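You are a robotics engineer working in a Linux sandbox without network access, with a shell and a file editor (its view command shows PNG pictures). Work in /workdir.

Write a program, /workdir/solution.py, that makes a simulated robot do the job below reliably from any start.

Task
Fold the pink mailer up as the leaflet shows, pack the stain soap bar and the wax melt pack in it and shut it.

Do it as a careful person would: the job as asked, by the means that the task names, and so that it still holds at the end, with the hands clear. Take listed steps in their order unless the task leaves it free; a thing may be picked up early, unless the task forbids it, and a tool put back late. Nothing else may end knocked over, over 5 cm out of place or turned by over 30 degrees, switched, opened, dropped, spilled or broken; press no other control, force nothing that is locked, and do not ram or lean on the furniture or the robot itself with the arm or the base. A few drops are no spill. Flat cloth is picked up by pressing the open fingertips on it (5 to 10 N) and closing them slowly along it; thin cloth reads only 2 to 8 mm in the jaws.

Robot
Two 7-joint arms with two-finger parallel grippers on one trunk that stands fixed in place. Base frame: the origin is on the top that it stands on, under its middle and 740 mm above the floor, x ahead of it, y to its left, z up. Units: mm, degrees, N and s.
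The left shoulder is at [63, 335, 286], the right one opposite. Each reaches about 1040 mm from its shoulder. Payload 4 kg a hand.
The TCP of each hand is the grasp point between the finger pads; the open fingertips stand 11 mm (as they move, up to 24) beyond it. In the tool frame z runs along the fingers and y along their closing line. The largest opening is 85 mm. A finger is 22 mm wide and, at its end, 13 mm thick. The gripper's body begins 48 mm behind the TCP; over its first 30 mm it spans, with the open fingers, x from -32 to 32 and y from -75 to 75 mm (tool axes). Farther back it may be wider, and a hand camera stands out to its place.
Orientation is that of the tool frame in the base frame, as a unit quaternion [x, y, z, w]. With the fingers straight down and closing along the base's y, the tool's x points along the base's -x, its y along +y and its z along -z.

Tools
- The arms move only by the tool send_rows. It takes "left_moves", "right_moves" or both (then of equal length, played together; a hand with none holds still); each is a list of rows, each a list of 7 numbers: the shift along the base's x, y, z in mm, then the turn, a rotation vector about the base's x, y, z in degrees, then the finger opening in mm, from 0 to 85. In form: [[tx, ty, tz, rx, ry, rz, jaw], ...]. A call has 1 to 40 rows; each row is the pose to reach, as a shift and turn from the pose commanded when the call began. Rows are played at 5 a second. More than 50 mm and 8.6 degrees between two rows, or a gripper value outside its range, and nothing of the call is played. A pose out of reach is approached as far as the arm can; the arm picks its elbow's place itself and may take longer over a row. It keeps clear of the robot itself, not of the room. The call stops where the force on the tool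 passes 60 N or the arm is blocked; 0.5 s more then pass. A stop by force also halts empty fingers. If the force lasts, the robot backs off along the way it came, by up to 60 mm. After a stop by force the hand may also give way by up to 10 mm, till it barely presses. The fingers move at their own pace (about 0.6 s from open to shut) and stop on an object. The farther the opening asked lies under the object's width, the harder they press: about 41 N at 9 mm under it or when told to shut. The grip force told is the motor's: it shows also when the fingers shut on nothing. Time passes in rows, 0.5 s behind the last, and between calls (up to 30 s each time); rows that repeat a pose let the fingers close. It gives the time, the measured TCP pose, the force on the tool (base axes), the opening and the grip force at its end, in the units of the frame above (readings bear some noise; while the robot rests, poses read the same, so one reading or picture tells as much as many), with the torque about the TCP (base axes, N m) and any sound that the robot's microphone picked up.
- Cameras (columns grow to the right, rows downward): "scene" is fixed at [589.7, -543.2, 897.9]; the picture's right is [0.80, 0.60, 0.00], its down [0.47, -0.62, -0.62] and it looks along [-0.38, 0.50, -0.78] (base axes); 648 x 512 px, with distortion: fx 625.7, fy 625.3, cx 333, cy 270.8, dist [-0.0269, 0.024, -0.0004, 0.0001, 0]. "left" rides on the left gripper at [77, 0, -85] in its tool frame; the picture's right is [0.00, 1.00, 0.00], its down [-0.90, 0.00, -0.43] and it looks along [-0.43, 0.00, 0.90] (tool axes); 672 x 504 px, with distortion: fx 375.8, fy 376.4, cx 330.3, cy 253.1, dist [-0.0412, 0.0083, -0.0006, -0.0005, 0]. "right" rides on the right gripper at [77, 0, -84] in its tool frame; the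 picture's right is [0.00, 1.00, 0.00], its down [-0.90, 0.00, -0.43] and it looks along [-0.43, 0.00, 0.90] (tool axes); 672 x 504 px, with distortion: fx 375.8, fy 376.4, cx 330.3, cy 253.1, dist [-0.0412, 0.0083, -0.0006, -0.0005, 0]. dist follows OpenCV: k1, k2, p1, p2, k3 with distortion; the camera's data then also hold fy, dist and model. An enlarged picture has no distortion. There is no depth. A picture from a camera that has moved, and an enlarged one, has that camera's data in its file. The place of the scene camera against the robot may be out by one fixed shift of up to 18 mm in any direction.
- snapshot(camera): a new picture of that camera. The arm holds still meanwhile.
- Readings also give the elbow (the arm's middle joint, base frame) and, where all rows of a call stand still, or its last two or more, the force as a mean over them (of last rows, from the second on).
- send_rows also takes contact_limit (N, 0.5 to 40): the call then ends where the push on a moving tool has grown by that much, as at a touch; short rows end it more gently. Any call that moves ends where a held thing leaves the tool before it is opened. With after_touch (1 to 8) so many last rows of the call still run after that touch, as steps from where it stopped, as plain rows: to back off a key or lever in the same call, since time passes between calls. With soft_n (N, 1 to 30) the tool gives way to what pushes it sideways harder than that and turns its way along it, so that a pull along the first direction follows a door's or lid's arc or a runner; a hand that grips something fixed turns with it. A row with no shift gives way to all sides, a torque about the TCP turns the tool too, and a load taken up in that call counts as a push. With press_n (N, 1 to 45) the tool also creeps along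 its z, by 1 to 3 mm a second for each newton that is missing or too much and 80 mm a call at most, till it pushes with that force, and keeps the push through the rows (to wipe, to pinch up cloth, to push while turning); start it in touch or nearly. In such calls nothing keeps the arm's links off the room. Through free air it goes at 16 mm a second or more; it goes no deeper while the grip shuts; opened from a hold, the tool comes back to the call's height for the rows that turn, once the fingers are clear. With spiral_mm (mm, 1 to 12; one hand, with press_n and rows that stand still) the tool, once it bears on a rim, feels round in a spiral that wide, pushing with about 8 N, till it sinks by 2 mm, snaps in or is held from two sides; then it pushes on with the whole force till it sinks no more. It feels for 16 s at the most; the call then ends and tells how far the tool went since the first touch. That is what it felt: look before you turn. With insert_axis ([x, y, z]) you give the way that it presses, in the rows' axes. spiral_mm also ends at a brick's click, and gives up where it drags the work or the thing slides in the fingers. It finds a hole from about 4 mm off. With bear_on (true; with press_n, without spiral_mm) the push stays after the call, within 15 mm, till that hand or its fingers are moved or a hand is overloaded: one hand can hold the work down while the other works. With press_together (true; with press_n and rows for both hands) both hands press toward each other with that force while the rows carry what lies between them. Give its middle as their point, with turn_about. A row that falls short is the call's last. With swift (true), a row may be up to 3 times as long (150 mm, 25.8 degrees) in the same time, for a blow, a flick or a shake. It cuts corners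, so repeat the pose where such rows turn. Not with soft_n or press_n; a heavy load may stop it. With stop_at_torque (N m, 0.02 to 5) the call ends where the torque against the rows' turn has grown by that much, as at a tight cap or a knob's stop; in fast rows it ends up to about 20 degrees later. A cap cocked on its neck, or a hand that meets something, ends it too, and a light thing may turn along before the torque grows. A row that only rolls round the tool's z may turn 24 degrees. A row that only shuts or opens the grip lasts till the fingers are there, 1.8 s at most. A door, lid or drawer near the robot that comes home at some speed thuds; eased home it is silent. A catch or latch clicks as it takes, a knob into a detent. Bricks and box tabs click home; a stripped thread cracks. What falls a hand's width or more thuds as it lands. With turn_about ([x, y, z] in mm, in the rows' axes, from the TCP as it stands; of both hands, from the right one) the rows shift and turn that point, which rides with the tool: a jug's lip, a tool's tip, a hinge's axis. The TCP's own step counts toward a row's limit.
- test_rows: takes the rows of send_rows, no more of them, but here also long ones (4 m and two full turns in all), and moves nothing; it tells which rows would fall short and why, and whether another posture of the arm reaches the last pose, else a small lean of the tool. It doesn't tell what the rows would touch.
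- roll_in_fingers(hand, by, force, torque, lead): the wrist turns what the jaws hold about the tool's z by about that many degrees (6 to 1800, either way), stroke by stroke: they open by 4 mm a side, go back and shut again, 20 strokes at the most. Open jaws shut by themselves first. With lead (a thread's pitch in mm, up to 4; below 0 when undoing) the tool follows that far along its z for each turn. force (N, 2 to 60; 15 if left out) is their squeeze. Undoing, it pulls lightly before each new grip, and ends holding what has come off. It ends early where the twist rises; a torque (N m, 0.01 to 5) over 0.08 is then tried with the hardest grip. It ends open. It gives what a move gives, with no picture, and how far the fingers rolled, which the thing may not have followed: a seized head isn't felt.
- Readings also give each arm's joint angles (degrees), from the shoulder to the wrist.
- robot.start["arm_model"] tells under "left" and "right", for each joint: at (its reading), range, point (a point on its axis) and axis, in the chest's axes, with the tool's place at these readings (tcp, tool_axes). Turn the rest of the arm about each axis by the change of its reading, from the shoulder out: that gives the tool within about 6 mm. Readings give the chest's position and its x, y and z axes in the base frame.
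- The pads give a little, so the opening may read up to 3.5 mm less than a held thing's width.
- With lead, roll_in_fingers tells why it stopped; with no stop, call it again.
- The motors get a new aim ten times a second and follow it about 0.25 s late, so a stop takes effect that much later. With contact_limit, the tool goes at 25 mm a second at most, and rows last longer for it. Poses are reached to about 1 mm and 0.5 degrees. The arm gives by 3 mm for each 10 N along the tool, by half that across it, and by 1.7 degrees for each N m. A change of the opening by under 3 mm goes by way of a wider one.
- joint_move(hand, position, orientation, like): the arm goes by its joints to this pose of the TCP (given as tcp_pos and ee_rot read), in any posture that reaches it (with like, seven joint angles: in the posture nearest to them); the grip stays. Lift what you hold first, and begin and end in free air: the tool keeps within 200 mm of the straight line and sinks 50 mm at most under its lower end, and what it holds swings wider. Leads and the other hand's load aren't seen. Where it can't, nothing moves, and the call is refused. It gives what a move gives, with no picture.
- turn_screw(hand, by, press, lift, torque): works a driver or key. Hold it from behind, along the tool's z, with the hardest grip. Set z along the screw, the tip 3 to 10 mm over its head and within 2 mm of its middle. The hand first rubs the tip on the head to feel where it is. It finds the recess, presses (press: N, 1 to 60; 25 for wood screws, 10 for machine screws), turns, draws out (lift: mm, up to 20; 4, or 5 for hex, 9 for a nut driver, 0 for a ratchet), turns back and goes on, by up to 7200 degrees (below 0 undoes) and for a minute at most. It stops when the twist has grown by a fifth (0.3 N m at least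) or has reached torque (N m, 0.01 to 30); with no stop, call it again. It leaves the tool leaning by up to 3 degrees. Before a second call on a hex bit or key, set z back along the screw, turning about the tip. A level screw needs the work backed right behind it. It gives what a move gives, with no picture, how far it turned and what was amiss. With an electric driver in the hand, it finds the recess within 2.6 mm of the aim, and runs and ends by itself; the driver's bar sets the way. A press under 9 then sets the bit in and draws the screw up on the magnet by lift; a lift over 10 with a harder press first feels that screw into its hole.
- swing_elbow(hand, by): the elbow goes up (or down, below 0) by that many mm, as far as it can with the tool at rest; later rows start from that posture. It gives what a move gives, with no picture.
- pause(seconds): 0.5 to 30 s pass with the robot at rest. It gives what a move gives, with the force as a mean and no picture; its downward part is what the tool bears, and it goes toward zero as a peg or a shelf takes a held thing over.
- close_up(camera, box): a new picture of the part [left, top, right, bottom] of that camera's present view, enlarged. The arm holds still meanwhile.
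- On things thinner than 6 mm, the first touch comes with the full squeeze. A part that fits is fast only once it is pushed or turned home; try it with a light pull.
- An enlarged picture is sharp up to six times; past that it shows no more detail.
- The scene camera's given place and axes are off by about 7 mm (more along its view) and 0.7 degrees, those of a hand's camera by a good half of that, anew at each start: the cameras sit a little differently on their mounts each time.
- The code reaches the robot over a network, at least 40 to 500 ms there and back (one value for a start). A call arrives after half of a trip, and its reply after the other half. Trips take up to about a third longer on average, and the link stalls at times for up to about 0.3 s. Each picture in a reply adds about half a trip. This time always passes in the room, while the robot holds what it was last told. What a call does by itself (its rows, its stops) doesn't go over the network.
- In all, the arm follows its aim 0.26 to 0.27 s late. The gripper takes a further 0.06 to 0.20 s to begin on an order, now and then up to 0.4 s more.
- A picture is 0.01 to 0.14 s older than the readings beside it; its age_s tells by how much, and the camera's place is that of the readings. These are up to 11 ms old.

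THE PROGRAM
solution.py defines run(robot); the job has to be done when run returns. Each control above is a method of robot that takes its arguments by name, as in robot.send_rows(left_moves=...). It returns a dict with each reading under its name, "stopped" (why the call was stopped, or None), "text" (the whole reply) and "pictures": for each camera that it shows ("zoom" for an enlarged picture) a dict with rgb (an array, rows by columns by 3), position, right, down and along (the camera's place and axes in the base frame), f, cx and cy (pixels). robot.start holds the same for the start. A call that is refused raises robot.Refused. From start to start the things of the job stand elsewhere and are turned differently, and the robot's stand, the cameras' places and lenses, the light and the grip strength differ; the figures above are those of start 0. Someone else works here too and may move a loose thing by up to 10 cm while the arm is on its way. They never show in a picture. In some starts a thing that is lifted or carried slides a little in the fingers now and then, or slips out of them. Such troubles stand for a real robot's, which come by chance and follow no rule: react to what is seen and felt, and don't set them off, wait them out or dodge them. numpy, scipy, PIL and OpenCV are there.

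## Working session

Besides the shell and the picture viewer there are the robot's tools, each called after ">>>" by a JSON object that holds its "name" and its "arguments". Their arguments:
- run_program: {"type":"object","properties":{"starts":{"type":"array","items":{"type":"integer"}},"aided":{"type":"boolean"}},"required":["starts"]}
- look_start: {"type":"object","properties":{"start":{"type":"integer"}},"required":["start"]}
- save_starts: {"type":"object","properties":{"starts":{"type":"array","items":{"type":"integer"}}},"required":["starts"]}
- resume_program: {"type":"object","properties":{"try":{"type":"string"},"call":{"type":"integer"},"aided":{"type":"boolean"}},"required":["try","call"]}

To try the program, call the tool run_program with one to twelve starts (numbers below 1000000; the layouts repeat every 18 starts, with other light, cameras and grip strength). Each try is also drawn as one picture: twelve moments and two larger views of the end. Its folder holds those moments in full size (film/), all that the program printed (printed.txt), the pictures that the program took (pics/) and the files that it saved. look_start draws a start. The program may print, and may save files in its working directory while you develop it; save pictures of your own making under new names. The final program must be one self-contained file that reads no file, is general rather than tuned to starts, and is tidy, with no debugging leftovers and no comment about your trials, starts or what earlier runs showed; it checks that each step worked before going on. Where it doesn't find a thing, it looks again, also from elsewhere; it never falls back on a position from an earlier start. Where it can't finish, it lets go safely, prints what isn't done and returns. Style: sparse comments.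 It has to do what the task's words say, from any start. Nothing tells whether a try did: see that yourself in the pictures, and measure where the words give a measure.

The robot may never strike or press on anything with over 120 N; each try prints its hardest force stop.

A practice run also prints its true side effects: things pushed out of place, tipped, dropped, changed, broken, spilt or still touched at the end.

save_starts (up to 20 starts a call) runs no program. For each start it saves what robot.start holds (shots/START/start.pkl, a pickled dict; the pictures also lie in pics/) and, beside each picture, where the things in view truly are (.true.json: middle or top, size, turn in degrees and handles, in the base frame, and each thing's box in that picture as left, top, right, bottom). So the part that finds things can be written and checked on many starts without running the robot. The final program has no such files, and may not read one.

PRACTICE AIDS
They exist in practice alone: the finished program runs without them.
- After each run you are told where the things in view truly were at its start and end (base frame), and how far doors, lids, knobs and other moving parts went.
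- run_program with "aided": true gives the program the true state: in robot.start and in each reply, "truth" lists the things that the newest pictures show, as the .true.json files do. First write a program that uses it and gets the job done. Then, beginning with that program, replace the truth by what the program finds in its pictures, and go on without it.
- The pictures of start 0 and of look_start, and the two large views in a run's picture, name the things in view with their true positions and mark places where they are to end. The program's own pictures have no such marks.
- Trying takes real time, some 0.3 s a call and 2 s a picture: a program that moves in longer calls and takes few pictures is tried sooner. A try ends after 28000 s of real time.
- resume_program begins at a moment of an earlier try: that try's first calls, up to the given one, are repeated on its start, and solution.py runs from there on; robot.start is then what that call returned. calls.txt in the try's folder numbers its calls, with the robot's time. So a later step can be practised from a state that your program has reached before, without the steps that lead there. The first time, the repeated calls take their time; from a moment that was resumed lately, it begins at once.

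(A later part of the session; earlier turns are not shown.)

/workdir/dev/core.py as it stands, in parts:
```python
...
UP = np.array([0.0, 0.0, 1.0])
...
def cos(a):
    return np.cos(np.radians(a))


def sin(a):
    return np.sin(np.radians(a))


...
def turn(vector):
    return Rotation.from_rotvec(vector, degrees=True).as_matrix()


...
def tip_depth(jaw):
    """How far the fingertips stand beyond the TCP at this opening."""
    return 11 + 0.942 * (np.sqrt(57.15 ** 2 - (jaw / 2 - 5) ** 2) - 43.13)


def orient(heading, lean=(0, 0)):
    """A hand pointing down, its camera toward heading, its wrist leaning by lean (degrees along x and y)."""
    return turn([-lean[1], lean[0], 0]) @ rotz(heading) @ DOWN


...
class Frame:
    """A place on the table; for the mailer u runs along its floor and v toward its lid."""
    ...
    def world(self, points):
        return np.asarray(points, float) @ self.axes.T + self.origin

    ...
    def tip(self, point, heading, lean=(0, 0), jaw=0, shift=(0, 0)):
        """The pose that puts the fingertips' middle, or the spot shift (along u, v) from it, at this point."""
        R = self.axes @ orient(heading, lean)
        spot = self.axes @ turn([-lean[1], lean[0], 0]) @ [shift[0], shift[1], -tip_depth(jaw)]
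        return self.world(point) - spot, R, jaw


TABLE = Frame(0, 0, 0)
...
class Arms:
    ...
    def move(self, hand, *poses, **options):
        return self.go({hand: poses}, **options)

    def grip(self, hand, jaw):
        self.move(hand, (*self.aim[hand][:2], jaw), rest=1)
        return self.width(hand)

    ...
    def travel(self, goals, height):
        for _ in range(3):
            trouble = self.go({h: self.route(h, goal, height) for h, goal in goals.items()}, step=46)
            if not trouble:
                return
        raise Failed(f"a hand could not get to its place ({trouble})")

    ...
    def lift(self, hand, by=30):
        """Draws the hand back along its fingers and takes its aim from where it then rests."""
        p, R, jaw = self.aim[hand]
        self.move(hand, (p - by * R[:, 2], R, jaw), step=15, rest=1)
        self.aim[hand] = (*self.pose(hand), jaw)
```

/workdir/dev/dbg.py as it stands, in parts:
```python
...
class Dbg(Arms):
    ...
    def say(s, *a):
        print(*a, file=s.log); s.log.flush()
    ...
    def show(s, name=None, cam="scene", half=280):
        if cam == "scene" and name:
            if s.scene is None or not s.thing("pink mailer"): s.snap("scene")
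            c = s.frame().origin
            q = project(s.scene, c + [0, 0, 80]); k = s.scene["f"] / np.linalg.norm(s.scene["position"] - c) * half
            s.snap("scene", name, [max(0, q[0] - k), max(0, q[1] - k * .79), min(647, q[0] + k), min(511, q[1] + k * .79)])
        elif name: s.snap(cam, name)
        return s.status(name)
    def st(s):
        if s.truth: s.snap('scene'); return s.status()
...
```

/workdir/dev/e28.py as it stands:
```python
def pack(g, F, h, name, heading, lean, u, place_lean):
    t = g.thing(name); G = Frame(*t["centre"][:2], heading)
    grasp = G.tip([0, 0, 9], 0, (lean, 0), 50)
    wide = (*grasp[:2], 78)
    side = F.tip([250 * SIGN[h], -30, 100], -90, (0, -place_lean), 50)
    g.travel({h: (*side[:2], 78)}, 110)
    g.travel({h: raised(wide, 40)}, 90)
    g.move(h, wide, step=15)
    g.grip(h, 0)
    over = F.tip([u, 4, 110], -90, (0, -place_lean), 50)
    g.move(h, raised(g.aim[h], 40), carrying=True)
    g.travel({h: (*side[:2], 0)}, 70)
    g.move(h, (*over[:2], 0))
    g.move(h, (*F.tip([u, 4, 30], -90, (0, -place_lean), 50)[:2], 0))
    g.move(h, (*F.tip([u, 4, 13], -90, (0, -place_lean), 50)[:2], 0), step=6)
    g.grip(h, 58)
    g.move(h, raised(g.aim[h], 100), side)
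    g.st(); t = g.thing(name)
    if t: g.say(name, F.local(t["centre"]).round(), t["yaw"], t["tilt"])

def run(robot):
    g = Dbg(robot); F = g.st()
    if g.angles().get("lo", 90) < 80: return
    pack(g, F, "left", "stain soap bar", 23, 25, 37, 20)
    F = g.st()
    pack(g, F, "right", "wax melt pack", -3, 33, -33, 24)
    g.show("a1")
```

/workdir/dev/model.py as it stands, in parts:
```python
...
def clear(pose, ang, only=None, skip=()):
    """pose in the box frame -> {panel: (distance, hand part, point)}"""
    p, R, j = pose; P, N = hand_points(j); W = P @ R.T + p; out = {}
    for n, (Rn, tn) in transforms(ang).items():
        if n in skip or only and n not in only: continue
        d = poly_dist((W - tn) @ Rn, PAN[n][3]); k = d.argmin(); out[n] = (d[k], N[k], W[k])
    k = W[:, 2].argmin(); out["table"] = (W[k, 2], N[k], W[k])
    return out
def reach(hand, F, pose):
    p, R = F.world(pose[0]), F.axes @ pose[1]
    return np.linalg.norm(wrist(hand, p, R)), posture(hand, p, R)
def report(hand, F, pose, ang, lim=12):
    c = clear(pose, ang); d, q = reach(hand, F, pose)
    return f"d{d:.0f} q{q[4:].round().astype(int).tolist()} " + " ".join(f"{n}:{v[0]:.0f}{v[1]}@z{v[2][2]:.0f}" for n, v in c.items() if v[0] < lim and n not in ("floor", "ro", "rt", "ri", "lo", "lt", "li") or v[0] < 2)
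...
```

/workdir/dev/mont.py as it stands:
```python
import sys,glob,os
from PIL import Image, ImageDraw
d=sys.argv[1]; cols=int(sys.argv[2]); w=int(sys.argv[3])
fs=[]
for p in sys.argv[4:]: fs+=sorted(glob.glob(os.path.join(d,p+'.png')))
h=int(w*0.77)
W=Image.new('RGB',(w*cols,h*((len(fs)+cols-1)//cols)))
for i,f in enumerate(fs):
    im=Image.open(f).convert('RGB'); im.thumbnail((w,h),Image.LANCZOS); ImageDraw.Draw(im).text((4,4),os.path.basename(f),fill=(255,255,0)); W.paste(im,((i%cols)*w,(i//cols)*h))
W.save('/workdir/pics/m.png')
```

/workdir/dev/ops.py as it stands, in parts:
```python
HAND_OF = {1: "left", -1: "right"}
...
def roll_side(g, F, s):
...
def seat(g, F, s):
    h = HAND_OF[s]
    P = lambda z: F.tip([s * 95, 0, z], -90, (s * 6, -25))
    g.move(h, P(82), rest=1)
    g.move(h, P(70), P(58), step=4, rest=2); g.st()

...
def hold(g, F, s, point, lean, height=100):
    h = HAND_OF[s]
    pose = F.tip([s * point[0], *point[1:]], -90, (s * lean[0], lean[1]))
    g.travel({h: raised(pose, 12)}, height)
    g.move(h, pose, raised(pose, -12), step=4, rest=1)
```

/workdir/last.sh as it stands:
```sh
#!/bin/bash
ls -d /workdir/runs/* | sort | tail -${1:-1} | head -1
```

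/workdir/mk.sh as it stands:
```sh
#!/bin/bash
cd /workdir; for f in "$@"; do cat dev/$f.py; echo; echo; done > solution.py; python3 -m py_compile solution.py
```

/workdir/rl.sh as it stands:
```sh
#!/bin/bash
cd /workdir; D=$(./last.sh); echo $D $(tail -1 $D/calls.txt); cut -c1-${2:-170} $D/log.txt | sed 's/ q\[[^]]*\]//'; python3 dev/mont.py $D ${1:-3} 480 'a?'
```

>>> {"name": "resume_program", "arguments": {"try": "051_start10", "call": 232, "aided": true}}

```text
start 10: the program ran to its end; ended at 407 s after 1 calls; force stops 2, the hardest at 66 N; side effects: none; picture: runs/053_start10/film.png
truly, at the start (base frame, mm): pink mailer middle [214.0, 93.0, 2.0], turned 112.0 degrees; stain soap bar middle [166.0, 394.0, 10.0], turned -157.0 degrees; pink mailer inside top [210.0, 92.0, 3.0], turned 112.0 degrees; wax melt pack middle [89.0, -202.0, 10.0], turned -3.0 degrees; pink mailer left front ear middle [343.0, 15.0, 2.0], turned to -0.0 degrees (shut 90.0, open 0.0); pink mailer front wall middle [298.0, 128.0, 2.0], turned to 0.0 degrees (shut 90.0, open 0.0); pink mailer left outer wall middle [264.0, -27.0, 2.0], turned to -0.0 degrees (shut 90.0, open 0.0); pink mailer left wall top middle [277.0, -59.0, 2.0], turned to 0.0 degrees (shut 90.0, open 0.0); pink mailer left inner wall middle [290.0, -91.0, 2.0], turned to 0.0 degrees (shut 90.0, open 0.0); pink mailer left back ear middle [178.0, -53.0, 2.0], turned to 0.0 degrees (shut 90.0, open 0.0); pink mailer right front ear middle [250.0, 239.0, 2.0], turned to -0.0 degrees (shut 90.0, open 0.0); pink mailer back wall middle [130.0, 59.0, 2.0], turned to -0.0 degrees (shut 90.0, open 0.0); pink mailer right outer wall middle [165.0, 213.0, 2.0], turned to -0.0 degrees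 (shut 90.0, open 0.0); pink mailer right wall top middle [151.0, 246.0, 2.0], turned to 0.0 degrees (shut 90.0, open 0.0); pink mailer left lid wing middle [90.0, -77.0, 2.0], turned to 0.0 degrees (shut 90.0, open 0.0)
truly, at the end (base frame, mm): pink mailer middle [282.0, 44.0, 2.0], turned 91.0 degrees; stain soap bar middle [166.0, 394.0, 10.0], turned -157.0 degrees; pink mailer inside top [278.0, 44.0, 3.0], turned 91.0 degrees; wax melt pack middle [89.0, -202.0, 10.0], turned -3.0 degrees; pink mailer left inner wall middle [286.0, -139.0, 34.0], turned to 49.3 degrees (shut 90.0, open 0.0); pink mailer lid middle [226.0, 43.0, 122.0], turned to 5.7 degrees (shut 90.0, open 0.0); pink mailer right wall top middle [280.0, 139.0, 64.0], turned to 91.3 degrees (shut 90.0, open 0.0); pink mailer tuck flap middle [234.0, 43.0, 207.0], turned to 0.3 degrees (shut 90.0, open 0.0); pink mailer right lid wing middle [224.0, 153.0, 122.0], turned to 0.4 degrees (shut 90.0, open 0.0); pink mailer left lid wing middle [228.0, -68.0, 122.0], turned to -1.4 degrees (shut 90.0, open 0.0); pink mailer front wall middle [344.0, 45.0, 33.0], turned to 84.7 degrees (shut 90.0, open 0.0); pink mailer right front ear middle [315.0, 140.0, 34.0], turned to 89.5 degrees (shut 90.0, open 0.0); pink mailer left wall top middle [286.0, -121.0, 6.0], turned to 8.5 degrees (shut 90.0, open 0.0); pink mailer right inner wall middle [280.0, 135.0, 33.0], turned to 88.0 degrees (shut 90.0, open 0.0); pink mailer left front ear middle [320.0, -49.0, 34.0], turned to 92.1 degrees (shut 90.0, open 0.0); pink mailer right outer wall middle [280.0, 142.0, 33.0], turned to 89.5 degrees (shut 90.0, open 0.0)
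truly, parts that move: pink mailer left front ear turns from 90 (shut) to 0 (open) degrees: -0 at the start, -0 to 172 on the way, 92.1 at the end; pink mailer front wall turns from 90 (shut) to 0 (open) degrees: 0 at the start, 0 to 88.9 on the way, 84.7 at the end; pink mailer left outer wall turns from 90 (shut) to 0 (open) degrees: -0 at the start, -9.8 to 40 on the way, 3.3 at the end; pink mailer left wall top turns from 90 (shut) to 0 (open) degrees: 0 at the start, -1.1 to 23.2 on the way, 8.5 at the end; pink mailer left inner wall turns from 90 (shut) to 0 (open) degrees: 0 at the start, 0 to 93.9 on the way, 49.3 at the end; pink mailer left back ear turns from 90 (shut) to 0 (open) degrees: 0 at the start, 0 to 172 on the way, 92 at the end; pink mailer right front ear turns from 90 (shut) to 0 (open) degrees: -0 at the start, -0 to 90 on the way, 89.5 at the end; pink mailer back wall turns from 90 (shut) to 0 (open) degrees: -0 at the start, -0 to 89.2 on the way, 89 at the end
```

```bash
cd /workdir; ./rl.sh 2 170; sed -n 196,199p $(./last.sh)/calls.txt
```

```text
/workdir/runs/053_start10 233 407.2 s snapshot
  ==  #1 F=85 L=6 lfe=92 li=49 lo=3 lt=8 rfe=90 ri=88 ro=90 rt=91 [282.0, 44.0] 91.1 tilt 0
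196 348.8 s send_rows
197 351.3 s send_rows
198 353.8 s send_rows
199 354.1 s snapshotTraceback (most recent call last):
    fh = fp.fileno()
         ^^^^^^^^^
AttributeError: '_idat' object has no attribute 'fileno'

During handling of the above exception, another exception occurred:

Traceback (most recent call last):
  File "/workdir/dev/mont.py", line 10, in <module>
    W.save('/workdir/pics/m.png')
    ~~~~~~^^^^^^^^^^^^^^^^^^^^^^^
ValueError: cannot write empty image
```

```bash
cd /workdir; cat > dev/e29.py <<'E'
def run(robot):
    g = Dbg(robot); h = "right"; s = -1
    F = Frame(283.2, -4.4, 90)
    g.say(robot.start["text"][:1500])
    g.aim[h] = (*g.aim[h][:2], 0)
    Q = lambda u, z, jaw=0, lean=0: F.tip([s * u, 0, z], -90, (s * lean, 0), jaw)
    g.move(h, *[Q(98 + 70 * cos(a), 6 + 70 * sin(a)) for a in (10, 20, 30, 45, 60, 75, 90)], step=10, carrying=True)
    g.show("a0")
E
./mk.sh core dbg ops e29
```

```text
(no output)
```

>>> {"name": "resume_program", "arguments": {"try": "051_start10", "call": 197, "aided": true}}

```text
start 10: the program ran to its end; ended at 356 s after 3 calls; force stops 0; side effects: gift box is still touched; gift box flap is still touched; gift box left inner is still touched; picture: runs/054_start10/film.png
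truly, at the start (base frame, mm): pink mailer middle [214.0, 93.0, 2.0], turned 112.0 degrees; stain soap bar middle [166.0, 394.0, 10.0], turned -157.0 degrees; pink mailer inside top [210.0, 92.0, 3.0], turned 112.0 degrees; wax melt pack middle [89.0, -202.0, 10.0], turned -3.0 degrees; pink mailer left front ear middle [343.0, 15.0, 2.0], turned to -0.0 degrees (shut 90.0, open 0.0); pink mailer front wall middle [298.0, 128.0, 2.0], turned to 0.0 degrees (shut 90.0, open 0.0); pink mailer left outer wall middle [264.0, -27.0, 2.0], turned to -0.0 degrees (shut 90.0, open 0.0); pink mailer left wall top middle [277.0, -59.0, 2.0], turned to 0.0 degrees (shut 90.0, open 0.0); pink mailer left inner wall middle [290.0, -91.0, 2.0], turned to 0.0 degrees (shut 90.0, open 0.0); pink mailer left back ear middle [178.0, -53.0, 2.0], turned to 0.0 degrees (shut 90.0, open 0.0); pink mailer right front ear middle [250.0, 239.0, 2.0], turned to -0.0 degrees (shut 90.0, open 0.0); pink mailer back wall middle [130.0, 59.0, 2.0], turned to -0.0 degrees (shut 90.0, open 0.0); pink mailer right outer wall middle [165.0, 213.0, 2.0], turned to -0.0 degrees (shut 90.0, open 0.0); pink mailer right wall top middle [151.0, 246.0, 2.0], turned to 0.0 degrees (shut 90.0, open 0.0); pink mailer left lid wing middle [90.0, -77.0, 2.0], turned to 0.0 degrees (shut 90.0, open 0.0)
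truly, at the end (base frame, mm): pink mailer middle [283.0, -5.0, 2.0], turned 89.0 degrees; pink mailer inside top [279.0, -5.0, 3.0], turned 89.0 degrees; wax melt pack middle [89.0, -202.0, 10.0], turned -3.0 degrees; pink mailer left inner wall middle [282.0, -103.0, 102.0], turned to 2.5 degrees (shut 90.0, open 0.0); pink mailer left wall top middle [282.0, -103.0, 68.0], turned to -2.7 degrees (shut 90.0, open 0.0); pink mailer right inner wall middle [284.0, 86.0, 33.0], turned to 87.8 degrees (shut 90.0, open 0.0); pink mailer right outer wall middle [284.0, 93.0, 33.0], turned to 89.5 degrees (shut 90.0, open 0.0); pink mailer left lid wing middle [226.0, -115.0, 122.0], turned to -1.4 degrees (shut 90.0, open 0.0); pink mailer right front ear middle [320.0, 89.0, 34.0], turned to 89.5 degrees (shut 90.0, open 0.0); pink mailer left outer wall middle [282.0, -103.0, 33.0], turned to 90.4 degrees (shut 90.0, open 0.0); pink mailer right wall top middle [284.0, 90.0, 64.0], turned to 91.5 degrees (shut 90.0, open 0.0); pink mailer right back ear middle [251.0, 90.0, 32.0], turned to 89.5 degrees (shut 90.0, open 0.0); pink mailer front wall middle [345.0, -6.0, 33.0], turned to 84.8 degrees (shut 90.0, open 0.0); pink mailer left front ear middle [317.0, -99.0, 34.0], turned to 92.4 degrees (shut 90.0, open 0.0); pink mailer left back ear middle [249.0, -99.0, 32.0], turned to 92.4 degrees (shut 90.0, open 0.0); pink mailer back wall middle [224.0, -4.0, 33.0], turned to 89.1 degrees (shut 90.0, open 0.0)
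truly, parts that move: pink mailer left front ear turns from 90 (shut) to 0 (open) degrees: -0 at the start, -0 to 172 on the way, 92.4 at the end; pink mailer front wall turns from 90 (shut) to 0 (open) degrees: 0 at the start, 0 to 88.9 on the way, 84.8 at the end; pink mailer left outer wall turns from 90 (shut) to 0 (open) degrees: -0 at the start, -0 to 90.4 on the way, 90.4 at the end; pink mailer left wall top turns from 90 (shut) to 0 (open) degrees: 0 at the start, -2.7 to 13.2 on the way, -2.7 at the end; pink mailer left inner wall turns from 90 (shut) to 0 (open) degrees: 0 at the start, 0 to 93.9 on the way, 2.5 at the end; pink mailer left back ear turns from 90 (shut) to 0 (open) degrees: 0 at the start, 0 to 172 on the way, 92.4 at the end; pink mailer right front ear turns from 90 (shut) to 0 (open) degrees: -0 at the start, -0 to 90 on the way, 89.5 at the end; pink mailer back wall turns from 90 (shut) to 0 (open) degrees: -0 at the start, -0 to 89.2 on the way, 89.1 at the end
```

```bash
cd /workdir; ./rl.sh 2 270
```

```text
/workdir/runs/054_start10 200 355.6 s close_up
clock: 351.3
left_tcp_pos: [287.5, 36.1, 28.6]
left_ee_rot: [0.982, -0.001, -0.19, 0.015]
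left_wrist_force: [-2.4, 5.3, 31.1]
left_mean force: [-2.27, 5.08, 30.66]
left_wrist_torque: [0.12, 0.04, 0.05]
left_grip_width: 0.0
left_grasp_force: 14.4
left_joint angles: [10.1, 55.5, -47.6, 105.6, -152.6, -49.3, 111.8]
left_elbow: [398.9, 277.1, 528.1]
right_tcp_pos: [283.4, -172.8, 29.5]
right_ee_rot: [1.0, 0.0, 0.003, -0.003]
right_wrist_force: [0.5, 0.6, 0.7]
right_mean force: [-0.56, -0.21, 0.7]
right_wrist_torque: [0.04, 0.26, -0.09]
right_grip_width: 3.3
right_grasp_force: 18.7
right_joint angles: [39.5, 30.5, 6.3, 139.2, -18.3, 10.6, -16.1]
right_elbow: [231.7, -200.2, 648.4]
right joints allow a turn about the tool's z of: [220.0, -290.0]
chest position: [-0.1, 0.1, 285.9]
chest axes: [[1.0, 0.0, 0.0003], [0.0, 1.0, 0.0], [-0.0003, 0.0, 1.0]]
#1 t355 r tip[-98,-1,74] e[-0.9,0.5,-1.8] F[-3.4,-2.7,-6.1] w3.3 li=2 lt=-3 ri=88 ro=90 rfe=90 lo=90 rt=92 rbe=90 F=85 lfe=92 lbe=92
  == a0 #3 B=89 F=85 lbe=92 lfe=92 lo=90 lt=-3 rbe=90 rfe=90 ri=88 ro=90 rt=92 [283.0, -5.2] 89.2 tilt 0
```

```bash
cd /workdir; python3 - <<'E'
s=open('/workdir/dev/e28.py').read()
open('/workdir/dev/ops2.py','w').write(s[:s.index('def run')])
E
cat > dev/e30.py <<'E'
def run(robot):
    g = Dbg(robot); h = "right"; s = -1
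    F = Frame(283.2, -4.4, 90)
    g.aim[h] = (*g.aim[h][:2], 0)
    Q = lambda u, z, jaw=0, lean=0: F.tip([s * u, 0, z], -90, (s * lean, 0), jaw)
    g.move(h, *[Q(98 + 70 * cos(a), 6 + 70 * sin(a)) for a in (10, 20, 30, 45, 60, 75, 90)], step=10)
    g.grip(h, 10)
    g.move(h, Q(98, 65, 10), step=5); g.grip(h, 0)
    g.move(h, *[Q(99 + 63 * cos(a), 2 + 63 * sin(a)) for a in (80, 70, 60, 45, 30, 20, 10, 4)], step=8); g.st()
    g.move(h, Q(160, 6, 0, -14), Q(158, 6, 0, -28), step=3, rest=2); g.st()
    g.move(h, Q(162, 6, 0, -14), Q(162, 7), step=5)
    g.lift("left", 30)
    hold(g, F, 1, (95, 0, 70), (6, -25), 85); F = g.st()
    roll_side(g, F, -1)
    seat(g, F, -1)
    g.lift("right", 60); g.lift("left", 60)
    F = g.st()
    pack(g, F, "left", "stain soap bar", 23, 25, 37, 20)
    F = g.st()
    pack(g, F, "right", "wax melt pack", -3, 33, -33, 24)
    g.show("a1")
E
./mk.sh core dbg ops ops2 e30
```

```text
(no output)
```

>>> {"name": "resume_program", "arguments": {"try": "051_start10", "call": 197, "aided": true}}

```text
start 10: the program ran to its end; ended at 458 s after 60 calls; force stops 0; side effects: none; picture: runs/055_start10/film.png
truly, at the start (base frame, mm): pink mailer middle [214.0, 93.0, 2.0], turned 112.0 degrees; stain soap bar middle [166.0, 394.0, 10.0], turned -157.0 degrees; pink mailer inside top [210.0, 92.0, 3.0], turned 112.0 degrees; wax melt pack middle [89.0, -202.0, 10.0], turned -3.0 degrees; pink mailer left front ear middle [343.0, 15.0, 2.0], turned to -0.0 degrees (shut 90.0, open 0.0); pink mailer front wall middle [298.0, 128.0, 2.0], turned to 0.0 degrees (shut 90.0, open 0.0); pink mailer left outer wall middle [264.0, -27.0, 2.0], turned to -0.0 degrees (shut 90.0, open 0.0); pink mailer left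 wall top middle [277.0, -59.0, 2.0], turned to 0.0 degrees (shut 90.0, open 0.0); pink mailer left inner wall middle [290.0, -91.0, 2.0], turned to 0.0 degrees (shut 90.0, open 0.0); pink mailer left back ear middle [178.0, -53.0, 2.0], turned to 0.0 degrees (shut 90.0, open 0.0); pink mailer right front ear middle [250.0, 239.0, 2.0], turned to -0.0 degrees (shut 90.0, open 0.0); pink mailer back wall middle [130.0, 59.0, 2.0], turned to -0.0 degrees (shut 90.0, open 0.0); pink mailer right outer wall middle [165.0, 213.0, 2.0], turned to -0.0 degrees (shut 90.0, open 0.0); pink mailer right wall top middle [151.0, 246.0, 2.0], turned to 0.0 degrees (shut 90.0, open 0.0); pink mailer left lid wing middle [90.0, -77.0, 2.0], turned to 0.0 degrees (shut 90.0, open 0.0)
truly, at the end (base frame, mm): pink mailer middle [288.0, -9.0, 2.0], turned 88.0 degrees; stain soap bar middle [286.0, 40.0, 13.0], turned 180.0 degrees; pink mailer inside top [284.0, -9.0, 3.0], turned 88.0 degrees; wax melt pack middle [283.0, -33.0, 13.0], turned -1.0 degrees; pink mailer left wall top middle [284.0, -104.0, 65.0], turned to 90.6 degrees (shut 90.0, open 0.0); pink mailer left lid wing middle [226.0, -117.0, 123.0], turned to -0.1 degrees (shut 90.0, open 0.0); pink mailer left front ear middle [320.0, -105.0, 34.0], turned to 89.5 degrees (shut 90.0, open 0.0); pink mailer left outer wall middle [284.0, -107.0, 33.0], turned to 89.5 degrees (shut 90.0, open 0.0); pink mailer right lid wing middle [233.0, 104.0, 123.0], turned to 0.4 degrees (shut 90.0, open 0.0); pink mailer left inner wall middle [285.0, -100.0, 33.0], turned to 88.8 degrees (shut 90.0, open 0.0); pink mailer right wall top middle [291.0, 86.0, 64.0], turned to 93.3 degrees (shut 90.0, open 0.0); pink mailer left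 back ear middle [250.0, -103.0, 33.0], turned to 89.5 degrees (shut 90.0, open 0.0); pink mailer right outer wall middle [291.0, 90.0, 33.0], turned to 89.5 degrees (shut 90.0, open 0.0); pink mailer right front ear middle [326.0, 85.0, 34.0], turned to 89.5 degrees (shut 90.0, open 0.0); pink mailer right inner wall middle [291.0, 83.0, 33.0], turned to 86.0 degrees (shut 90.0, open 0.0); pink mailer right back ear middle [257.0, 87.0, 33.0], turned to 89.5 degrees (shut 90.0, open 0.0)
truly, parts that move: pink mailer left front ear turns from 90 (shut) to 0 (open) degrees: -0 at the start, -0 to 93.1 on the way, 89.5 at the end; pink mailer front wall turns from 90 (shut) to 0 (open) degrees: 0 at the start, 0 to 85.2 on the way, 85.2 at the end; pink mailer left outer wall turns from 90 (shut) to 0 (open) degrees: -0 at the start, -0 to 90.6 on the way, 89.5 at the end; pink mailer left wall top turns from 90 (shut) to 0 (open) degrees: 0 at the start, -2.5 to 94.7 on the way, 90.6 at the end; pink mailer left inner wall turns from 90 (shut) to 0 (open) degrees: 0 at the start, -20.9 to 110.3 on the way, 88.8 at the end; pink mailer left back ear turns from 90 (shut) to 0 (open) degrees: 0 at the start, 0 to 96.3 on the way, 89.5 at the end; pink mailer right front ear turns from 90 (shut) to 0 (open) degrees: -0 at the start, -0 to 89.5 on the way, 89.5 at the end; pink mailer back wall turns from 90 (shut) to 0 (open) degrees: -0 at the start, -0 to 89.1 on the way, 87.7 at the end
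```

```bash
cd /workdir; ./rl.sh 2 150 | tail -42
```

```text
  ==  #23 B=88 F=85 L=6 lbe=91 lfe=89 li=61 lo=89 lt=95 ri=86 ro=90 rt=94 [281.0, -0.6] 89.2 tilt 0
#24 t396 r tip[-95,0,14] e[-1.8,0.9,2.1] F[-5.0,0.9,6.6] w9.0 li=110 lt=70 lbe=90
  ==  #25 B=88 F=85 L=6 lbe=90 lfe=90 li=110 lo=90 lt=70 ri=86 ro=90 rt=94 [281.0, -0.6] 89.2 tilt 0
#26 t398 r tip[-94,0,14] e[0.8,1.1,0.6] F[-0.3,-0.8,0.5] w26.4 li=105 lt=74
#27 t399 r tip[-94,-1,86] e[0.2,0.6,1.3] F[-0.0,0.3,0.5] w26.4 L=5
  ==  #28 B=88 F=85 L=5 lbe=90 lfe=90 li=105 lo=90 lt=74 ri=86 ro=90 rt=94 [281.0, -0.6] 89.2 tilt 0
#29 t402 r tip[-95,-2,82] e[0.6,-0.4,0.3] F[-1.3,0.3,-0.2] w0.1 
   SOUND 30 heard: click, click
#30 t404 r tip[-93,-1,70] e[1.8,0.6,11.6] F[-0.5,3.0,28.5] w0.1 lt=91 li=89
    ['heard: click, click']
  ==  #31 B=88 F=85 L=5 lbe=90 lfe=90 li=89 lo=90 lt=91 ri=86 ro=90 rt=94 [281.0, -0.8] 89.2 tilt 0
#32 t406 r tip[-101,-26,113] e[-0.0,0.5,0.8] F[0.6,0.8,-0.3] w0.1 
#33 t408 l tip[96,-22,112] e[-1.1,0.2,-0.3] F[-0.5,0.6,-0.3] w0.0 
  ==  #34 F=85 L=5 lbe=90 lfe=90 li=89 lo=90 lt=91 ri=86 ro=90 rt=93 [284.8, -0.5] 88.9 tilt 0
#35 t410 l tip[252,-32,106] e[1.7,0.3,-0.6] F[-0.6,-0.6,0.0] w78.0 
#36 t412 l tip[394,123,57] e[0.7,-0.4,1.6] F[0.9,0.5,-0.1] w78.0 
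#37 t414 l tip[394,122,16] e[0.6,-0.9,0.0] F[0.0,-0.7,0.4] w78.0 
#38 t415 l tip[393,125,9] e[0.5,-1.0,0.1] F[-0.2,0.1,0.0] w49.8 
#39 t417 l tip[393,126,49] e[1.1,-0.6,0.2] F[0.1,-0.2,-1.1] w49.8 
#40 t419 l tip[249,-31,99] e[-1.0,-0.8,-0.6] F[-0.6,-0.1,-0.2] w49.8 
#41 t422 l tip[36,4,110] e[-0.7,-0.2,-0.2] F[-0.7,-1.0,-1.7] w49.8 
#42 t423 l tip[37,3,30] e[-0.1,-1.4,0.6] F[0.5,-0.8,1.4] w49.8 
#43 t424 l tip[38,2,25] e[-0.1,-1.5,12.2] F[0.7,1.9,27.3] w49.8 
#44 t430 l tip[34,4,23] e[-1.6,-0.4,7.3] F[-1.2,2.3,17.6] w62.6 
#45 t434 l tip[247,-29,99] e[0.7,0.2,-1.2] F[-0.6,-0.8,-0.2] w50.5 
  ==  #46 B=88 F=85 L=5 lbe=90 lfe=90 li=89 lo=90 lt=91 ro=90 rt=93 [286.0, 3.2] 88.9 tilt 0
stain soap bar [35.  0. 13.] 177.0 0
  ==  #47 B=88 F=85 L=5 lbe=90 lfe=90 li=89 lo=90 lt=91 ro=90 rt=93 [286.0, 3.2] 88.9 tilt 0
#48 t437 r tip[-252,-32,106] e[-1.8,0.9,-1.0] F[-0.7,0.8,-0.3] w78.3 
#49 t439 r tip[-208,190,53] e[1.5,0.7,-1.7] F[1.1,0.5,-0.8] w78.3 
#50 t441 r tip[-209,189,14] e[0.1,0.2,-1.2] F[-0.5,-0.3,-0.4] w78.3 
#51 t443 r tip[-209,194,8] e[0.1,0.4,-1.3] F[0.1,0.1,-0.1] w50.0 
#52 t444 r tip[-208,193,48] e[0.6,0.3,-0.9] F[0.9,-0.7,-0.2] w50.0 
#53 t446 r tip[-250,-30,100] e[-0.0,-0.4,-0.3] F[-0.3,0.2,-0.5] w50.0 
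#54 t449 r tip[-32,4,109] e[0.9,-0.1,-1.0] F[-0.1,-0.1,-0.5] w50.0 
#55 t450 r tip[-32,3,31] e[0.9,-0.5,0.6] F[0.3,-0.5,4.0] w50.0 
#56 t452 r tip[-28,4,15] e[0.4,-0.4,2.1] F[-0.3,-1.4,6.1] w50.0 
#57 t454 r tip[-21,5,16] e[0.3,-0.4,1.6] F[-0.1,0.1,0.1] w58.2 
#58 t457 r tip[-237,-32,100] e[0.5,-0.3,-0.1] F[-1.0,0.5,-0.3] w50.0 
  ==  #59 F=85 L=6 lbe=90 lfe=90 li=89 lo=90 lt=91 ri=86 ro=90 rt=93 [287.8, -8.8] 88.1 tilt 0
wax melt pack [-36.   2.  13.] -1.0 0
  == a1 #60 F=85 lbe=90 lfe=90 li=89 lo=90 lt=91 rbe=90 rfe=90 ri=86 ro=90 rt=93 [287.8, -8.8] 88.1 tilt 0
```

View /workdir/pics/m.png

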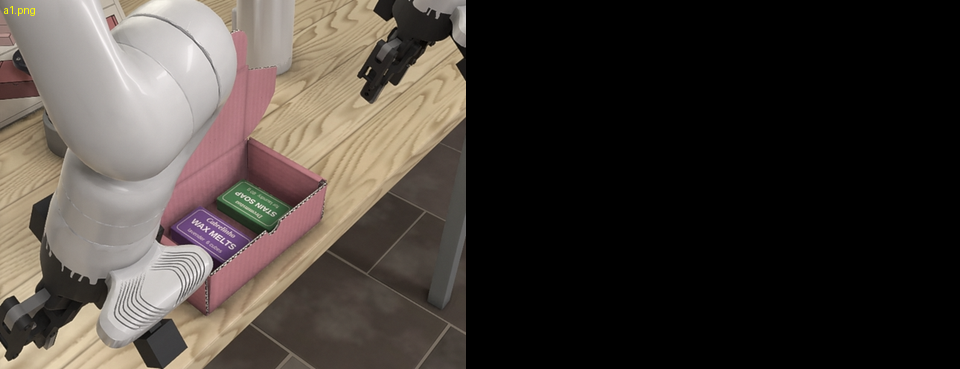

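```bash
cd /workdir
cat > dev/notch.py <<'E'
exec(open('/workdir/dev/model.py').read())
F=Frame(290,0,90)
def solve(L,th,heading,lean,j,s0):
    R=orient(heading,lean); d=tip_depth(j)
    sd=np.array([0,-sin(L),cos(L)]); n=np.array([0,cos(L),sin(L)]); H=np.array([0,59,63.5]); U=np.array([1.,0,0])
    wd=U*cos(th)-n*sin(th); wn=U*sin(th)+n*cos(th)
    pads=[np.array([[x,k*y,z] for x in(-10,10) for y in(j/2,j/2+10) for z in(d-1,d-12)])@R.T for k in(1,-1)]
    A,B=sorted(pads,key=lambda P:P[:,0].mean())
    a=A[(A@n).argmin()]; b=B[(B@wn).argmin()]
    p=np.linalg.solve([n,wn,sd],[H@n+2.5-a@n,(H+87.5*U)@wn+2.5-b@wn,H@sd+s0-a@sd])
    tip=p+R[:,2]*d
    c=clear((p,R,j),dict(F=85,B=90,L=L,T=50,rw=th,ro=90,rt=90,ri=90,lo=90,lt=90,li=90,rfe=90,rbe=90,lfe=90,lbe=90))
    D,q=reach('left',F,(p,R,j))
    print(L,th,'tip',tip.round(1),'A u',round((p+a)[0]),'B s,w',round((p+b-H)@sd),round((p+b-H-87.5*U)@wd),'d',round(D),q[4:].round(),{k:(round(v[0]),str(v[1])) for k,v in c.items() if v[0]<20})
for heading,lean,j in((-125,(35,0),50),(-120,(40,-5),50),(-130,(35,0),45)):
    print(heading,lean,j)
    for L in(10,20,30,40,50): solve(L,105,heading,lean,j,88)
E
python3 dev/notch.py
```

```text
-125 (35, 0) 50
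10 105 tip [ 69.4  40.  134.7] A u 49 B s,w 70 30 d 234 [-79.  33.  86.] {'L': (0, 'pad+'), 'T': (-1, 'inner+'), 'rw': (0, 'pad-')}
20 105 tip [ 68.7  25.1 131.2] A u 48 B s,w 76 33 d 245 [-78.  33.  87.] {'L': (0, 'pad+'), 'T': (4, 'inner+'), 'rw': (0, 'pad-')}
30 105 tip [ 68.3  11.  125.1] A u 47 B s,w 82 35 d 254 [-78.  34.  88.] {'L': (0, 'pad+'), 'T': (7, 'inner+'), 'rw': (0, 'pad-')}
40 105 tip [ 68.2  -1.8 116.7] A u 47 B s,w 88 35 d 262 [-79.  34.  90.] {'L': (0, 'pad+'), 'T': (8, 'inner-'), 'rw': (0, 'pad-')}
50 105 tip [ 68.3 -13.  106.1] A u 47 B s,w 95 34 d 268 [-81.  34.  94.] {'L': (0, 'pad+'), 'T': (10, 'inner-'), 'rw': (0, 'pad-'), 'ro': (19, 'pad-'), 'rt': (19, 'pad-')}
-120 (40, -5) 50
10 105 tip [ 70.4  43.2 132.4] A u 51 B s,w 63 26 d 238 [-77.  41.  88.] {'L': (0, 'pad+'), 'T': (-1, 'inner+'), 'rw': (0, 'pad-')}
20 105 tip [ 69.3  28.3 128.9] A u 50 B s,w 68 30 d 250 [-76.  42.  88.] {'L': (0, 'inner+'), 'T': (-1, 'inner+'), 'rw': (0, 'pad-')}
30 105 tip [ 68.5  14.2 122.8] A u 49 B s,w 74 33 d 261 [-76.  42.  88.] {'L': (0, 'pad+'), 'T': (3, 'inner+'), 'rw': (0, 'pad-')}
40 105 tip [ 68.    1.4 114.3] A u 48 B s,w 80 35 d 271 [-76.  42.  89.] {'L': (0, 'pad+'), 'T': (6, 'inner+'), 'rw': (0, 'pad-')}
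50 105 tip [ 67.8  -9.8 103.8] A u 48 B s,w 87 36 d 278 [-77.  41.  91.] {'L': (0, 'pad+'), 'T': (11, 'inner+'), 'rfe': (20, 'pad-'), 'rw': (0, 'pad-'), 'ro': (12, 'pad-'), 'rt': (12, 'pad-'), 'ri': (14, 'pad-')}
-130 (35, 0) 45
10 105 tip [ 72.8  39.4 136.2] A u 54 B s,w 74 30 d 235 [-77.  34.  90.] {'L': (0, 'pad+'), 'T': (-1, 'inner+'), 'rw': (0, 'pad-')}
20 105 tip [ 72.2  24.4 132.7] A u 53 B s,w 79 32 d 245 [-76.  34.  91.] {'L': (0, 'pad+'), 'T': (4, 'inner+'), 'rw': (0, 'pad-')}
30 105 tip [ 72.   10.4 126.6] A u 53 B s,w 85 33 d 255 [-76.  34.  92.] {'L': (0, 'pad+'), 'T': (8, 'inner+'), 'rw': (0, 'pad-')}
40 105 tip [ 72.   -2.5 118.1] A u 53 B s,w 91 33 d 262 [-77.  34.  95.] {'L': (0, 'pad+'), 'T': (9, 'inner-'), 'rw': (0, 'pad-')}
50 105 tip [ 72.3 -13.6 107.6] A u 53 B s,w 97 32 d 268 [-79.  34.  98.] {'L': (0, 'pad+'), 'T': (12, 'inner-'), 'rw': (0, 'pad-')}
```

```bash
cd /workdir; cat >> dev/ops2.py <<'E'

def swung(pose, point, vector):
    R = turn(vector)
    return point + R @ (pose[0] - point), R @ pose[1], pose[2]

def placed(F, pose, jaw=None):
    return F.world(pose[0]), F.axes @ pose[1], pose[2] if jaw is None else jaw

LID_HINGE = np.array([0, 60, 63.5])

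def wing_pose(s, lid, wing, up=0):
    pose = TABLE.tip([s * 122, 60, 141 + up], 90 - 90 * s, (15 * s, 0))
    return swung(swung(pose, np.array([s * 87.5, 60, 0]), [0, 0, -s * wing]), LID_HINGE, [lid, 0, 0])

def flap_pose(s, lid, flap, up=0):
    pose = TABLE.tip([s * 45, 60, 208 + up], 90 - 90 * s, (15 * s, 0))
    return swung(swung(pose, LID_HINGE + 115 * UP, [flap, 0, 0]), LID_HINGE, [lid, 0, 0])

def fold_wing(g, F, s):
    h = HAND_OF[s]
    g.travel({h: placed(F, wing_pose(s, 4, 0, 35), 50)}, 200)
    g.move(h, placed(F, wing_pose(s, 4, 0), 50))
    g.grip(h, 0); g.st()
    g.move(h, *[placed(F, wing_pose(s, 4, a)) for a in range(8, 105, 8)], rest=1); g.st()
    g.move(h, *[placed(F, wing_pose(s, 4, a)) for a in (96, 88, 80, 72, 64)])
    g.grip(h, 24)
    g.move(h, placed(F, wing_pose(s, 4, 64, 45), 24)); g.st()

def fold_flap(g, F, s):
    h = HAND_OF[s]
    g.travel({h: placed(F, flap_pose(s, 4, 0, 45), 70)}, 250)
    g.move(h, placed(F, flap_pose(s, 4, 0), 70))
    g.grip(h, 0); g.st()
    g.move(h, *[placed(F, flap_pose(s, 4 - 29 * t, 95 * t)) for t in np.linspace(0, 1, 10)[1:]], rest=1); g.st()
    g.move(h, *[placed(F, flap_pose(s, -25 + 52 * t, 95 - 48 * t)) for t in np.linspace(0, 1, 7)[1:]], rest=1); g.st()
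    g.grip(h, 30)
    g.move(h, placed(F, flap_pose(s, 25, 47, 50), 30)); g.st()
E
cat > dev/e31.py <<'E'
def run(robot):
    g = Dbg(robot); F = g.st()
    hold(g, F, -1, (95, -20, 70), (6, -25), 100); F = g.st()
    fold_wing(g, F, 1)
    g.show("a0")
    g.move("left", F.tip([190, -40, 200], -90, (6, -10)))
    g.lift("right", 50); F = g.st()
    hold(g, F, 1, (95, -20, 70), (6, -25), 100); F = g.st()
    g.move("right", F.tip([-200, -40, 180], -90, (-6, -10)))
    fold_wing(g, F, -1)
    g.show("a1")
    fold_flap(g, F, -1)
    g.travel({"right": F.tip([-220, 0, 200], -55, (-30, -8))}, 200)
    g.lift("left", 50)
    g.show("a2")
E
./mk.sh core dbg ops ops2 e31; python3 - <<'E'
exec(open('/workdir/dev/model.py').read()); exec(open('/workdir/dev/ops2.py').read())
F=Frame(288,-9,88)
A=dict(F=85,B=90,ro=90,rt=90,ri=90,lo=90,lt=90,li=90,rfe=90,rbe=90,lfe=90,lbe=90)
for a in (0,30,60,90,104): print(a,report('left',F,wing_pose(1,4,a),dict(A,L=4,rw=a),20))
for l,t in((4,0),(-10,47),(-25,95),(27,47)): print(l,t,report('right',F,flap_pose(-1,l,t),dict(A,L=l,T=t,rw=56,lw=56),20))
print(report('left',F,TABLE.tip([95,-20,70],-90,(6,-25)),dict(A,L=27,T=47,rw=56,lw=56),30))
print(report('left',F,TABLE.tip([95,-20,70],-90,(6,-25)),dict(A,L=4,T=0,rw=56,lw=56),30))
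E
```

```text
0 d298 q[-25, 38, -102] rw:-1pad+@z156
30 d347 q[-23, 47, -72] rw:-1pad+@z149
60 d399 q[-18, 56, -49] rw:-1pad+@z144
90 d441 q[-13, 63, -30] T:17plug@z253 rw:-1pad+@z151
104 d456 q[-10, 65, -21] L:18pad+@z142 T:8body@z218 rw:-1pad+@z152
4 0 d366 q[-18, 49, -126] T:-1pad+@z223
-10 47 d435 q[-32, 76, -109] T:-1pad+@z203
-25 95 d480 q[-38, 95, -104] T:-1pad+@z182
27 47 d581 q[-37, 110, -111] T:-1pad+@z177
d456 q[-19, 59, -14] L:25plug@z190 T:-0body@z179 rfe:4pad+@z65 rw:3inner-@z121 ro:-0pad-@z65 rt:-1pad+@z65 ri:-0pad+@z66
d456 q[-19, 59, -14] rfe:4pad+@z65 rw:29body@z147 ro:-0pad-@z65 rt:-1pad+@z65 ri:-0pad+@z66
```

```bash
cd /workdir; sed -i 's/(95, -20, 70), (6, -25)/(95, -35, 70), (8, -30)/' dev/e31.py; ./mk.sh core dbg ops ops2 e31
```

```text
(no output)
```

>>> {"name": "resume_program", "arguments": {"try": "055_start10", "call": 257, "aided": true}}

```text
start 10: the program ran to its end; ended at 532 s after 47 calls; force stops 0; side effects: none; picture: runs/056_start10/film.png
truly, at the start (base frame, mm): pink mailer middle [214.0, 93.0, 2.0], turned 112.0 degrees; stain soap bar middle [166.0, 394.0, 10.0], turned -157.0 degrees; pink mailer inside top [210.0, 92.0, 3.0], turned 112.0 degrees; wax melt pack middle [89.0, -202.0, 10.0], turned -3.0 degrees; pink mailer left front ear middle [343.0, 15.0, 2.0], turned to -0.0 degrees (shut 90.0, open 0.0); pink mailer front wall middle [298.0, 128.0, 2.0], turned to 0.0 degrees (shut 90.0, open 0.0); pink mailer left outer wall middle [264.0, -27.0, 2.0], turned to -0.0 degrees (shut 90.0, open 0.0); pink mailer left wall top middle [277.0, -59.0, 2.0], turned to 0.0 degrees (shut 90.0, open 0.0); pink mailer left inner wall middle [290.0, -91.0, 2.0], turned to 0.0 degrees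 (shut 90.0, open 0.0); pink mailer left back ear middle [178.0, -53.0, 2.0], turned to 0.0 degrees (shut 90.0, open 0.0); pink mailer right front ear middle [250.0, 239.0, 2.0], turned to -0.0 degrees (shut 90.0, open 0.0); pink mailer back wall middle [130.0, 59.0, 2.0], turned to -0.0 degrees (shut 90.0, open 0.0); pink mailer right outer wall middle [165.0, 213.0, 2.0], turned to -0.0 degrees (shut 90.0, open 0.0); pink mailer right wall top middle [151.0, 246.0, 2.0], turned to 0.0 degrees (shut 90.0, open 0.0); pink mailer left lid wing middle [90.0, -77.0, 2.0], turned to 0.0 degrees (shut 90.0, open 0.0)
truly, at the end (base frame, mm): pink mailer middle [292.0, -8.0, 2.0], turned 87.0 degrees; stain soap bar middle [291.0, 42.0, 13.0], turned 179.0 degrees; pink mailer inside top [288.0, -8.0, 3.0], turned 87.0 degrees; wax melt pack middle [287.0, -32.0, 13.0], turned -1.0 degrees; pink mailer right wall top middle [298.0, 87.0, 64.0], turned to 94.0 degrees (shut 90.0, open 0.0); pink mailer right front ear middle [333.0, 85.0, 34.0], turned to 89.5 degrees (shut 90.0, open 0.0); pink mailer right lid wing middle [267.0, 96.0, 119.0], turned to 50.3 degrees (shut 90.0, open 0.0); pink mailer right outer wall middle [298.0, 91.0, 33.0], turned to 89.6 degrees (shut 90.0, open 0.0); pink mailer right inner wall middle [298.0, 84.0, 33.0], turned to 85.4 degrees (shut 90.0, open 0.0); pink mailer right back ear middle [266.0, 89.0, 31.0], turned to 89.5 degrees (shut 90.0, open 0.0); pink mailer front wall middle [354.0, -11.0, 33.0], turned to 85.2 degrees (shut 90.0, open 0.0); pink mailer tuck flap middle [275.0, -7.0, 194.0], turned to 47.2 degrees (shut 90.0, open 0.0); pink mailer lid middle [243.0, -5.0, 121.0], turned to 7.4 degrees (shut 90.0, open 0.0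); pink mailer left lid wing middle [256.0, -107.0, 119.0], turned to 52.2 degrees (shut 90.0, open 0.0); pink mailer back wall middle [234.0, -4.0, 33.0], turned to 91.2 degrees (shut 90.0, open 0.0); pink mailer left wall top middle [287.0, -103.0, 64.0], turned to 93.9 degrees (shut 90.0, open 0.0)
truly, parts that move: pink mailer left front ear turns from 90 (shut) to 0 (open) degrees: -0 at the start, -0 to 93.1 on the way, 89.5 at the end; pink mailer front wall turns from 90 (shut) to 0 (open) degrees: 0 at the start, 0 to 85.2 on the way, 85.2 at the end; pink mailer left outer wall turns from 90 (shut) to 0 (open) degrees: -0 at the start, -0 to 90.6 on the way, 89.5 at the end; pink mailer left wall top turns from 90 (shut) to 0 (open) degrees: 0 at the start, -2.5 to 94.7 on the way, 93.9 at the end; pink mailer left inner wall turns from 90 (shut) to 0 (open) degrees: 0 at the start, -20.9 to 110.3 on the way, 88.7 at the end; pink mailer left back ear turns from 90 (shut) to 0 (open) degrees: 0 at the start, 0 to 96.3 on the way, 89.5 at the end; pink mailer right front ear turns from 90 (shut) to 0 (open) degrees: -0 at the start, -0 to 90 on the way, 89.5 at the end; pink mailer back wall turns from 90 (shut) to 0 (open) degrees: -0 at the start, -0 to 91.2 on the way, 91.2 at the end
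```

```bash
cd /workdir; ./rl.sh 3 150
```

```text
/workdir/runs/056_start10 304 532.0 s close_up
  ==  #1 F=85 lbe=90 lfe=90 li=89 lo=90 lt=90 rbe=90 rfe=90 ri=86 ro=90 rt=93 [289.0, -9.2] 87.9 tilt 0
#2 t460 r tip[-96,-34,81] e[-1.5,1.0,-1.4] F[0.2,0.1,0.2] w0.0 lt=90 lfe=90 lo=90 li=89 lbe=90 F=85 L=6 B=88 rt=93 ro=90
#3 t462 r tip[-95,-35,71] e[-0.1,-0.0,12.7] F[-2.2,2.1,33.5] w0.0 
  ==  #4 B=88 F=85 L=6 lbe=90 lfe=90 li=89 lo=90 lt=90 rt=93 [288.9, -9.3] 87.9 tilt 0
#5 t467 l tip[124,51,179] e[0.9,-1.3,0.6] F[-0.0,0.5,-0.6] w50.3 
#6 t468 l tip[124,54,144] e[1.0,-0.1,0.5] F[0.6,1.2,-0.5] w50.3 rbe=90
#7 t470 l tip[123,55,141] e[1.2,0.0,0.8] F[-0.1,0.4,0.1] w3.2 
  ==  #8 F=85 L=7 lbe=90 lfe=90 li=89 lo=90 lt=91 rbe=90 rt=93 [288.9, -9.3] 87.9 tilt 0
#9 t474 l tip[79,22,139] e[0.5,-1.5,0.9] F[-0.8,-1.9,0.6] w3.2 rw=103 ri=86
  ==  #10 F=85 L=6 lbe=90 lfe=90 li=89 lo=90 lt=91 ri=86 rt=93 rw=103 [290.0, -9.0] 87.1 tilt 0
#11 t476 l tip[103,23,139] e[1.0,-0.7,0.6] F[1.6,-0.6,2.5] w3.2 rw=64
#12 t478 l tip[102,22,139] e[0.1,-1.2,-0.1] F[0.5,-0.2,0.8] w24.1 rw=53
#13 t479 l tip[103,20,185] e[0.5,-0.6,1.2] F[0.5,0.4,-0.5] w24.1 
  ==  #14 B=88 F=85 L=6 lbe=90 lfe=90 li=89 lo=90 lt=91 rt=93 rw=53 [288.9, -8.8] 87.9 tilt 0
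  == a0 #15 B=88 F=85 L=6 lbe=90 lfe=90 li=89 lo=90 lt=91 ri=86 ro=90 rt=93 [289.0, -8.8] 87.9 tilt 0
#16 t482 l tip[190,-41,201] e[0.2,-0.9,0.5] F[0.3,0.3,-0.1] w0.0 
#17 t484 r tip[-103,-60,100] e[-1.3,-0.4,-0.6] F[-0.1,-0.0,0.6] w0.0 
  ==  #18 B=88 F=85 L=6 lbe=90 lfe=90 li=89 lo=90 lt=91 ri=86 ro=90 rt=93 [289.6, -9.0] 87.9 tilt 0
#19 t486 l tip[95,-36,83] e[0.2,-1.3,0.8] F[0.1,0.4,-0.7] w0.0 
#20 t488 l tip[95,-36,71] e[-0.2,-1.3,12.6] F[3.0,3.6,28.9] w0.0 
  ==  #21 B=88 F=85 L=6 lbe=90 lfe=90 li=89 lo=90 lt=91 ri=86 ro=90 rt=93 [289.8, -9.0] 87.9 tilt 0
#22 t491 r tip[-200,-40,180] e[-0.1,0.3,0.3] F[-0.5,-1.0,0.4] w0.0 
#23 t494 r tip[-123,53,179] e[0.0,0.6,0.0] F[1.0,0.2,0.0] w49.4 
#24 t496 r tip[-122,56,143] e[0.6,1.1,-0.4] F[-0.5,0.4,0.0] w49.4 
#25 t497 r tip[-121,56,140] e[0.3,1.3,-0.2] F[0.1,0.5,0.2] w2.9 
  ==  #26 F=85 L=7 lbe=90 li=89 lo=90 lt=91 ri=86 ro=90 rt=93 rw=53 [290.0, -9.2] 87.9 tilt 0
#27 t501 r tip[-79,23,138] e[-0.4,0.6,-0.2] F[-2.9,0.1,1.3] w2.9 lw=104
  ==  #28 F=85 L=6 lbe=90 li=89 lo=90 lt=91 lw=104 ri=86 ro=90 rt=93 rw=53 [291.0, -10.0] 88.1 tilt 0
#29 t504 r tip[-102,25,138] e[0.0,0.9,-0.3] F[-1.5,1.4,0.9] w3.1 lw=64
#30 t505 r tip[-102,25,139] e[0.1,0.8,-0.2] F[-0.4,-0.0,0.0] w23.9 lw=54
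#31 t506 r tip[-101,23,183] e[0.5,2.0,-0.8] F[-0.3,0.4,-0.1] w23.9 
  ==  #32 B=88 F=85 L=6 li=89 lo=90 lt=91 lw=54 ri=86 ro=90 rt=93 rw=53 [290.0, -9.6] 87.9 tilt 0
  == a1 #33 B=88 F=85 L=6 lo=90 lt=91 lw=54 rfe=90 ri=86 ro=90 rt=93 rw=53 [290.0, -9.6] 87.9 tilt 0
#34 t511 r tip[-45,48,260] e[1.0,1.2,-0.2] F[-0.4,0.7,-0.3] w69.2 rfe=90
#35 t512 r tip[-46,51,215] e[0.4,0.8,0.1] F[-0.6,-0.0,0.3] w69.2 
#36 t514 r tip[-44,51,208] e[0.4,1.2,0.0] F[-0.1,0.0,-0.1] w3.4 
  ==  #37 B=88 F=85 L=6 lfe=90 lt=91 lw=54 rfe=90 ri=86 ro=90 rt=93 rw=53 [290.1, -9.7] 87.9 tilt 0
#38 t517 r tip[-44,81,180] e[0.6,-0.7,2.5] F[2.0,-1.4,4.7] w2.8 T=92 L=-17 B=85
  ==  #39 B=85 F=85 L=-17 T=92 lbe=90 lt=90 lw=53 rfe=90 ri=86 ro=90 rt=93 rw=53 [290.1, -9.7] 87.9 tilt 0
#40 t519 r tip[-44,-17,176] e[0.2,2.3,1.8] F[1.0,2.6,6.9] w3.1 T=52 L=23 lt=94 B=91
  ==  #41 B=91 F=85 L=23 T=52 lfe=90 lt=94 lw=53 rfe=90 ri=85 ro=90 rt=94 rw=51 [290.8, -10.0] 87.9 tilt 0
#42 t522 r tip[-44,-16,177] e[0.2,3.3,2.4] F[0.2,0.5,0.4] w29.9 rw=50 L=15
#43 t523 r tip[-44,-63,193] e[0.9,0.5,0.5] F[0.4,0.9,0.6] w29.9 T=47 L=8
  ==  #44 B=91 F=85 L=8 T=47 lfe=90 lt=94 lw=52 rfe=90 ri=85 ro=90 rt=94 rw=50 [291.0, -10.0] 88.1 tilt 0
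#45 t530 r tip[-219,3,200] e[-0.0,0.7,0.2] F[-0.7,1.4,-0.3] w0.0 
#46 t532 l tip[102,-56,102] e[0.6,-0.6,1.0] F[-0.0,0.2,-0.2] w0.0 
  == a2 #47 B=91 F=85 L=7 T=47 lfe=90 lt=94 lw=52 rfe=90 ri=85 ro=90 rt=94 rw=50 [292.4, -7.7] 86.8 tilt 0
```

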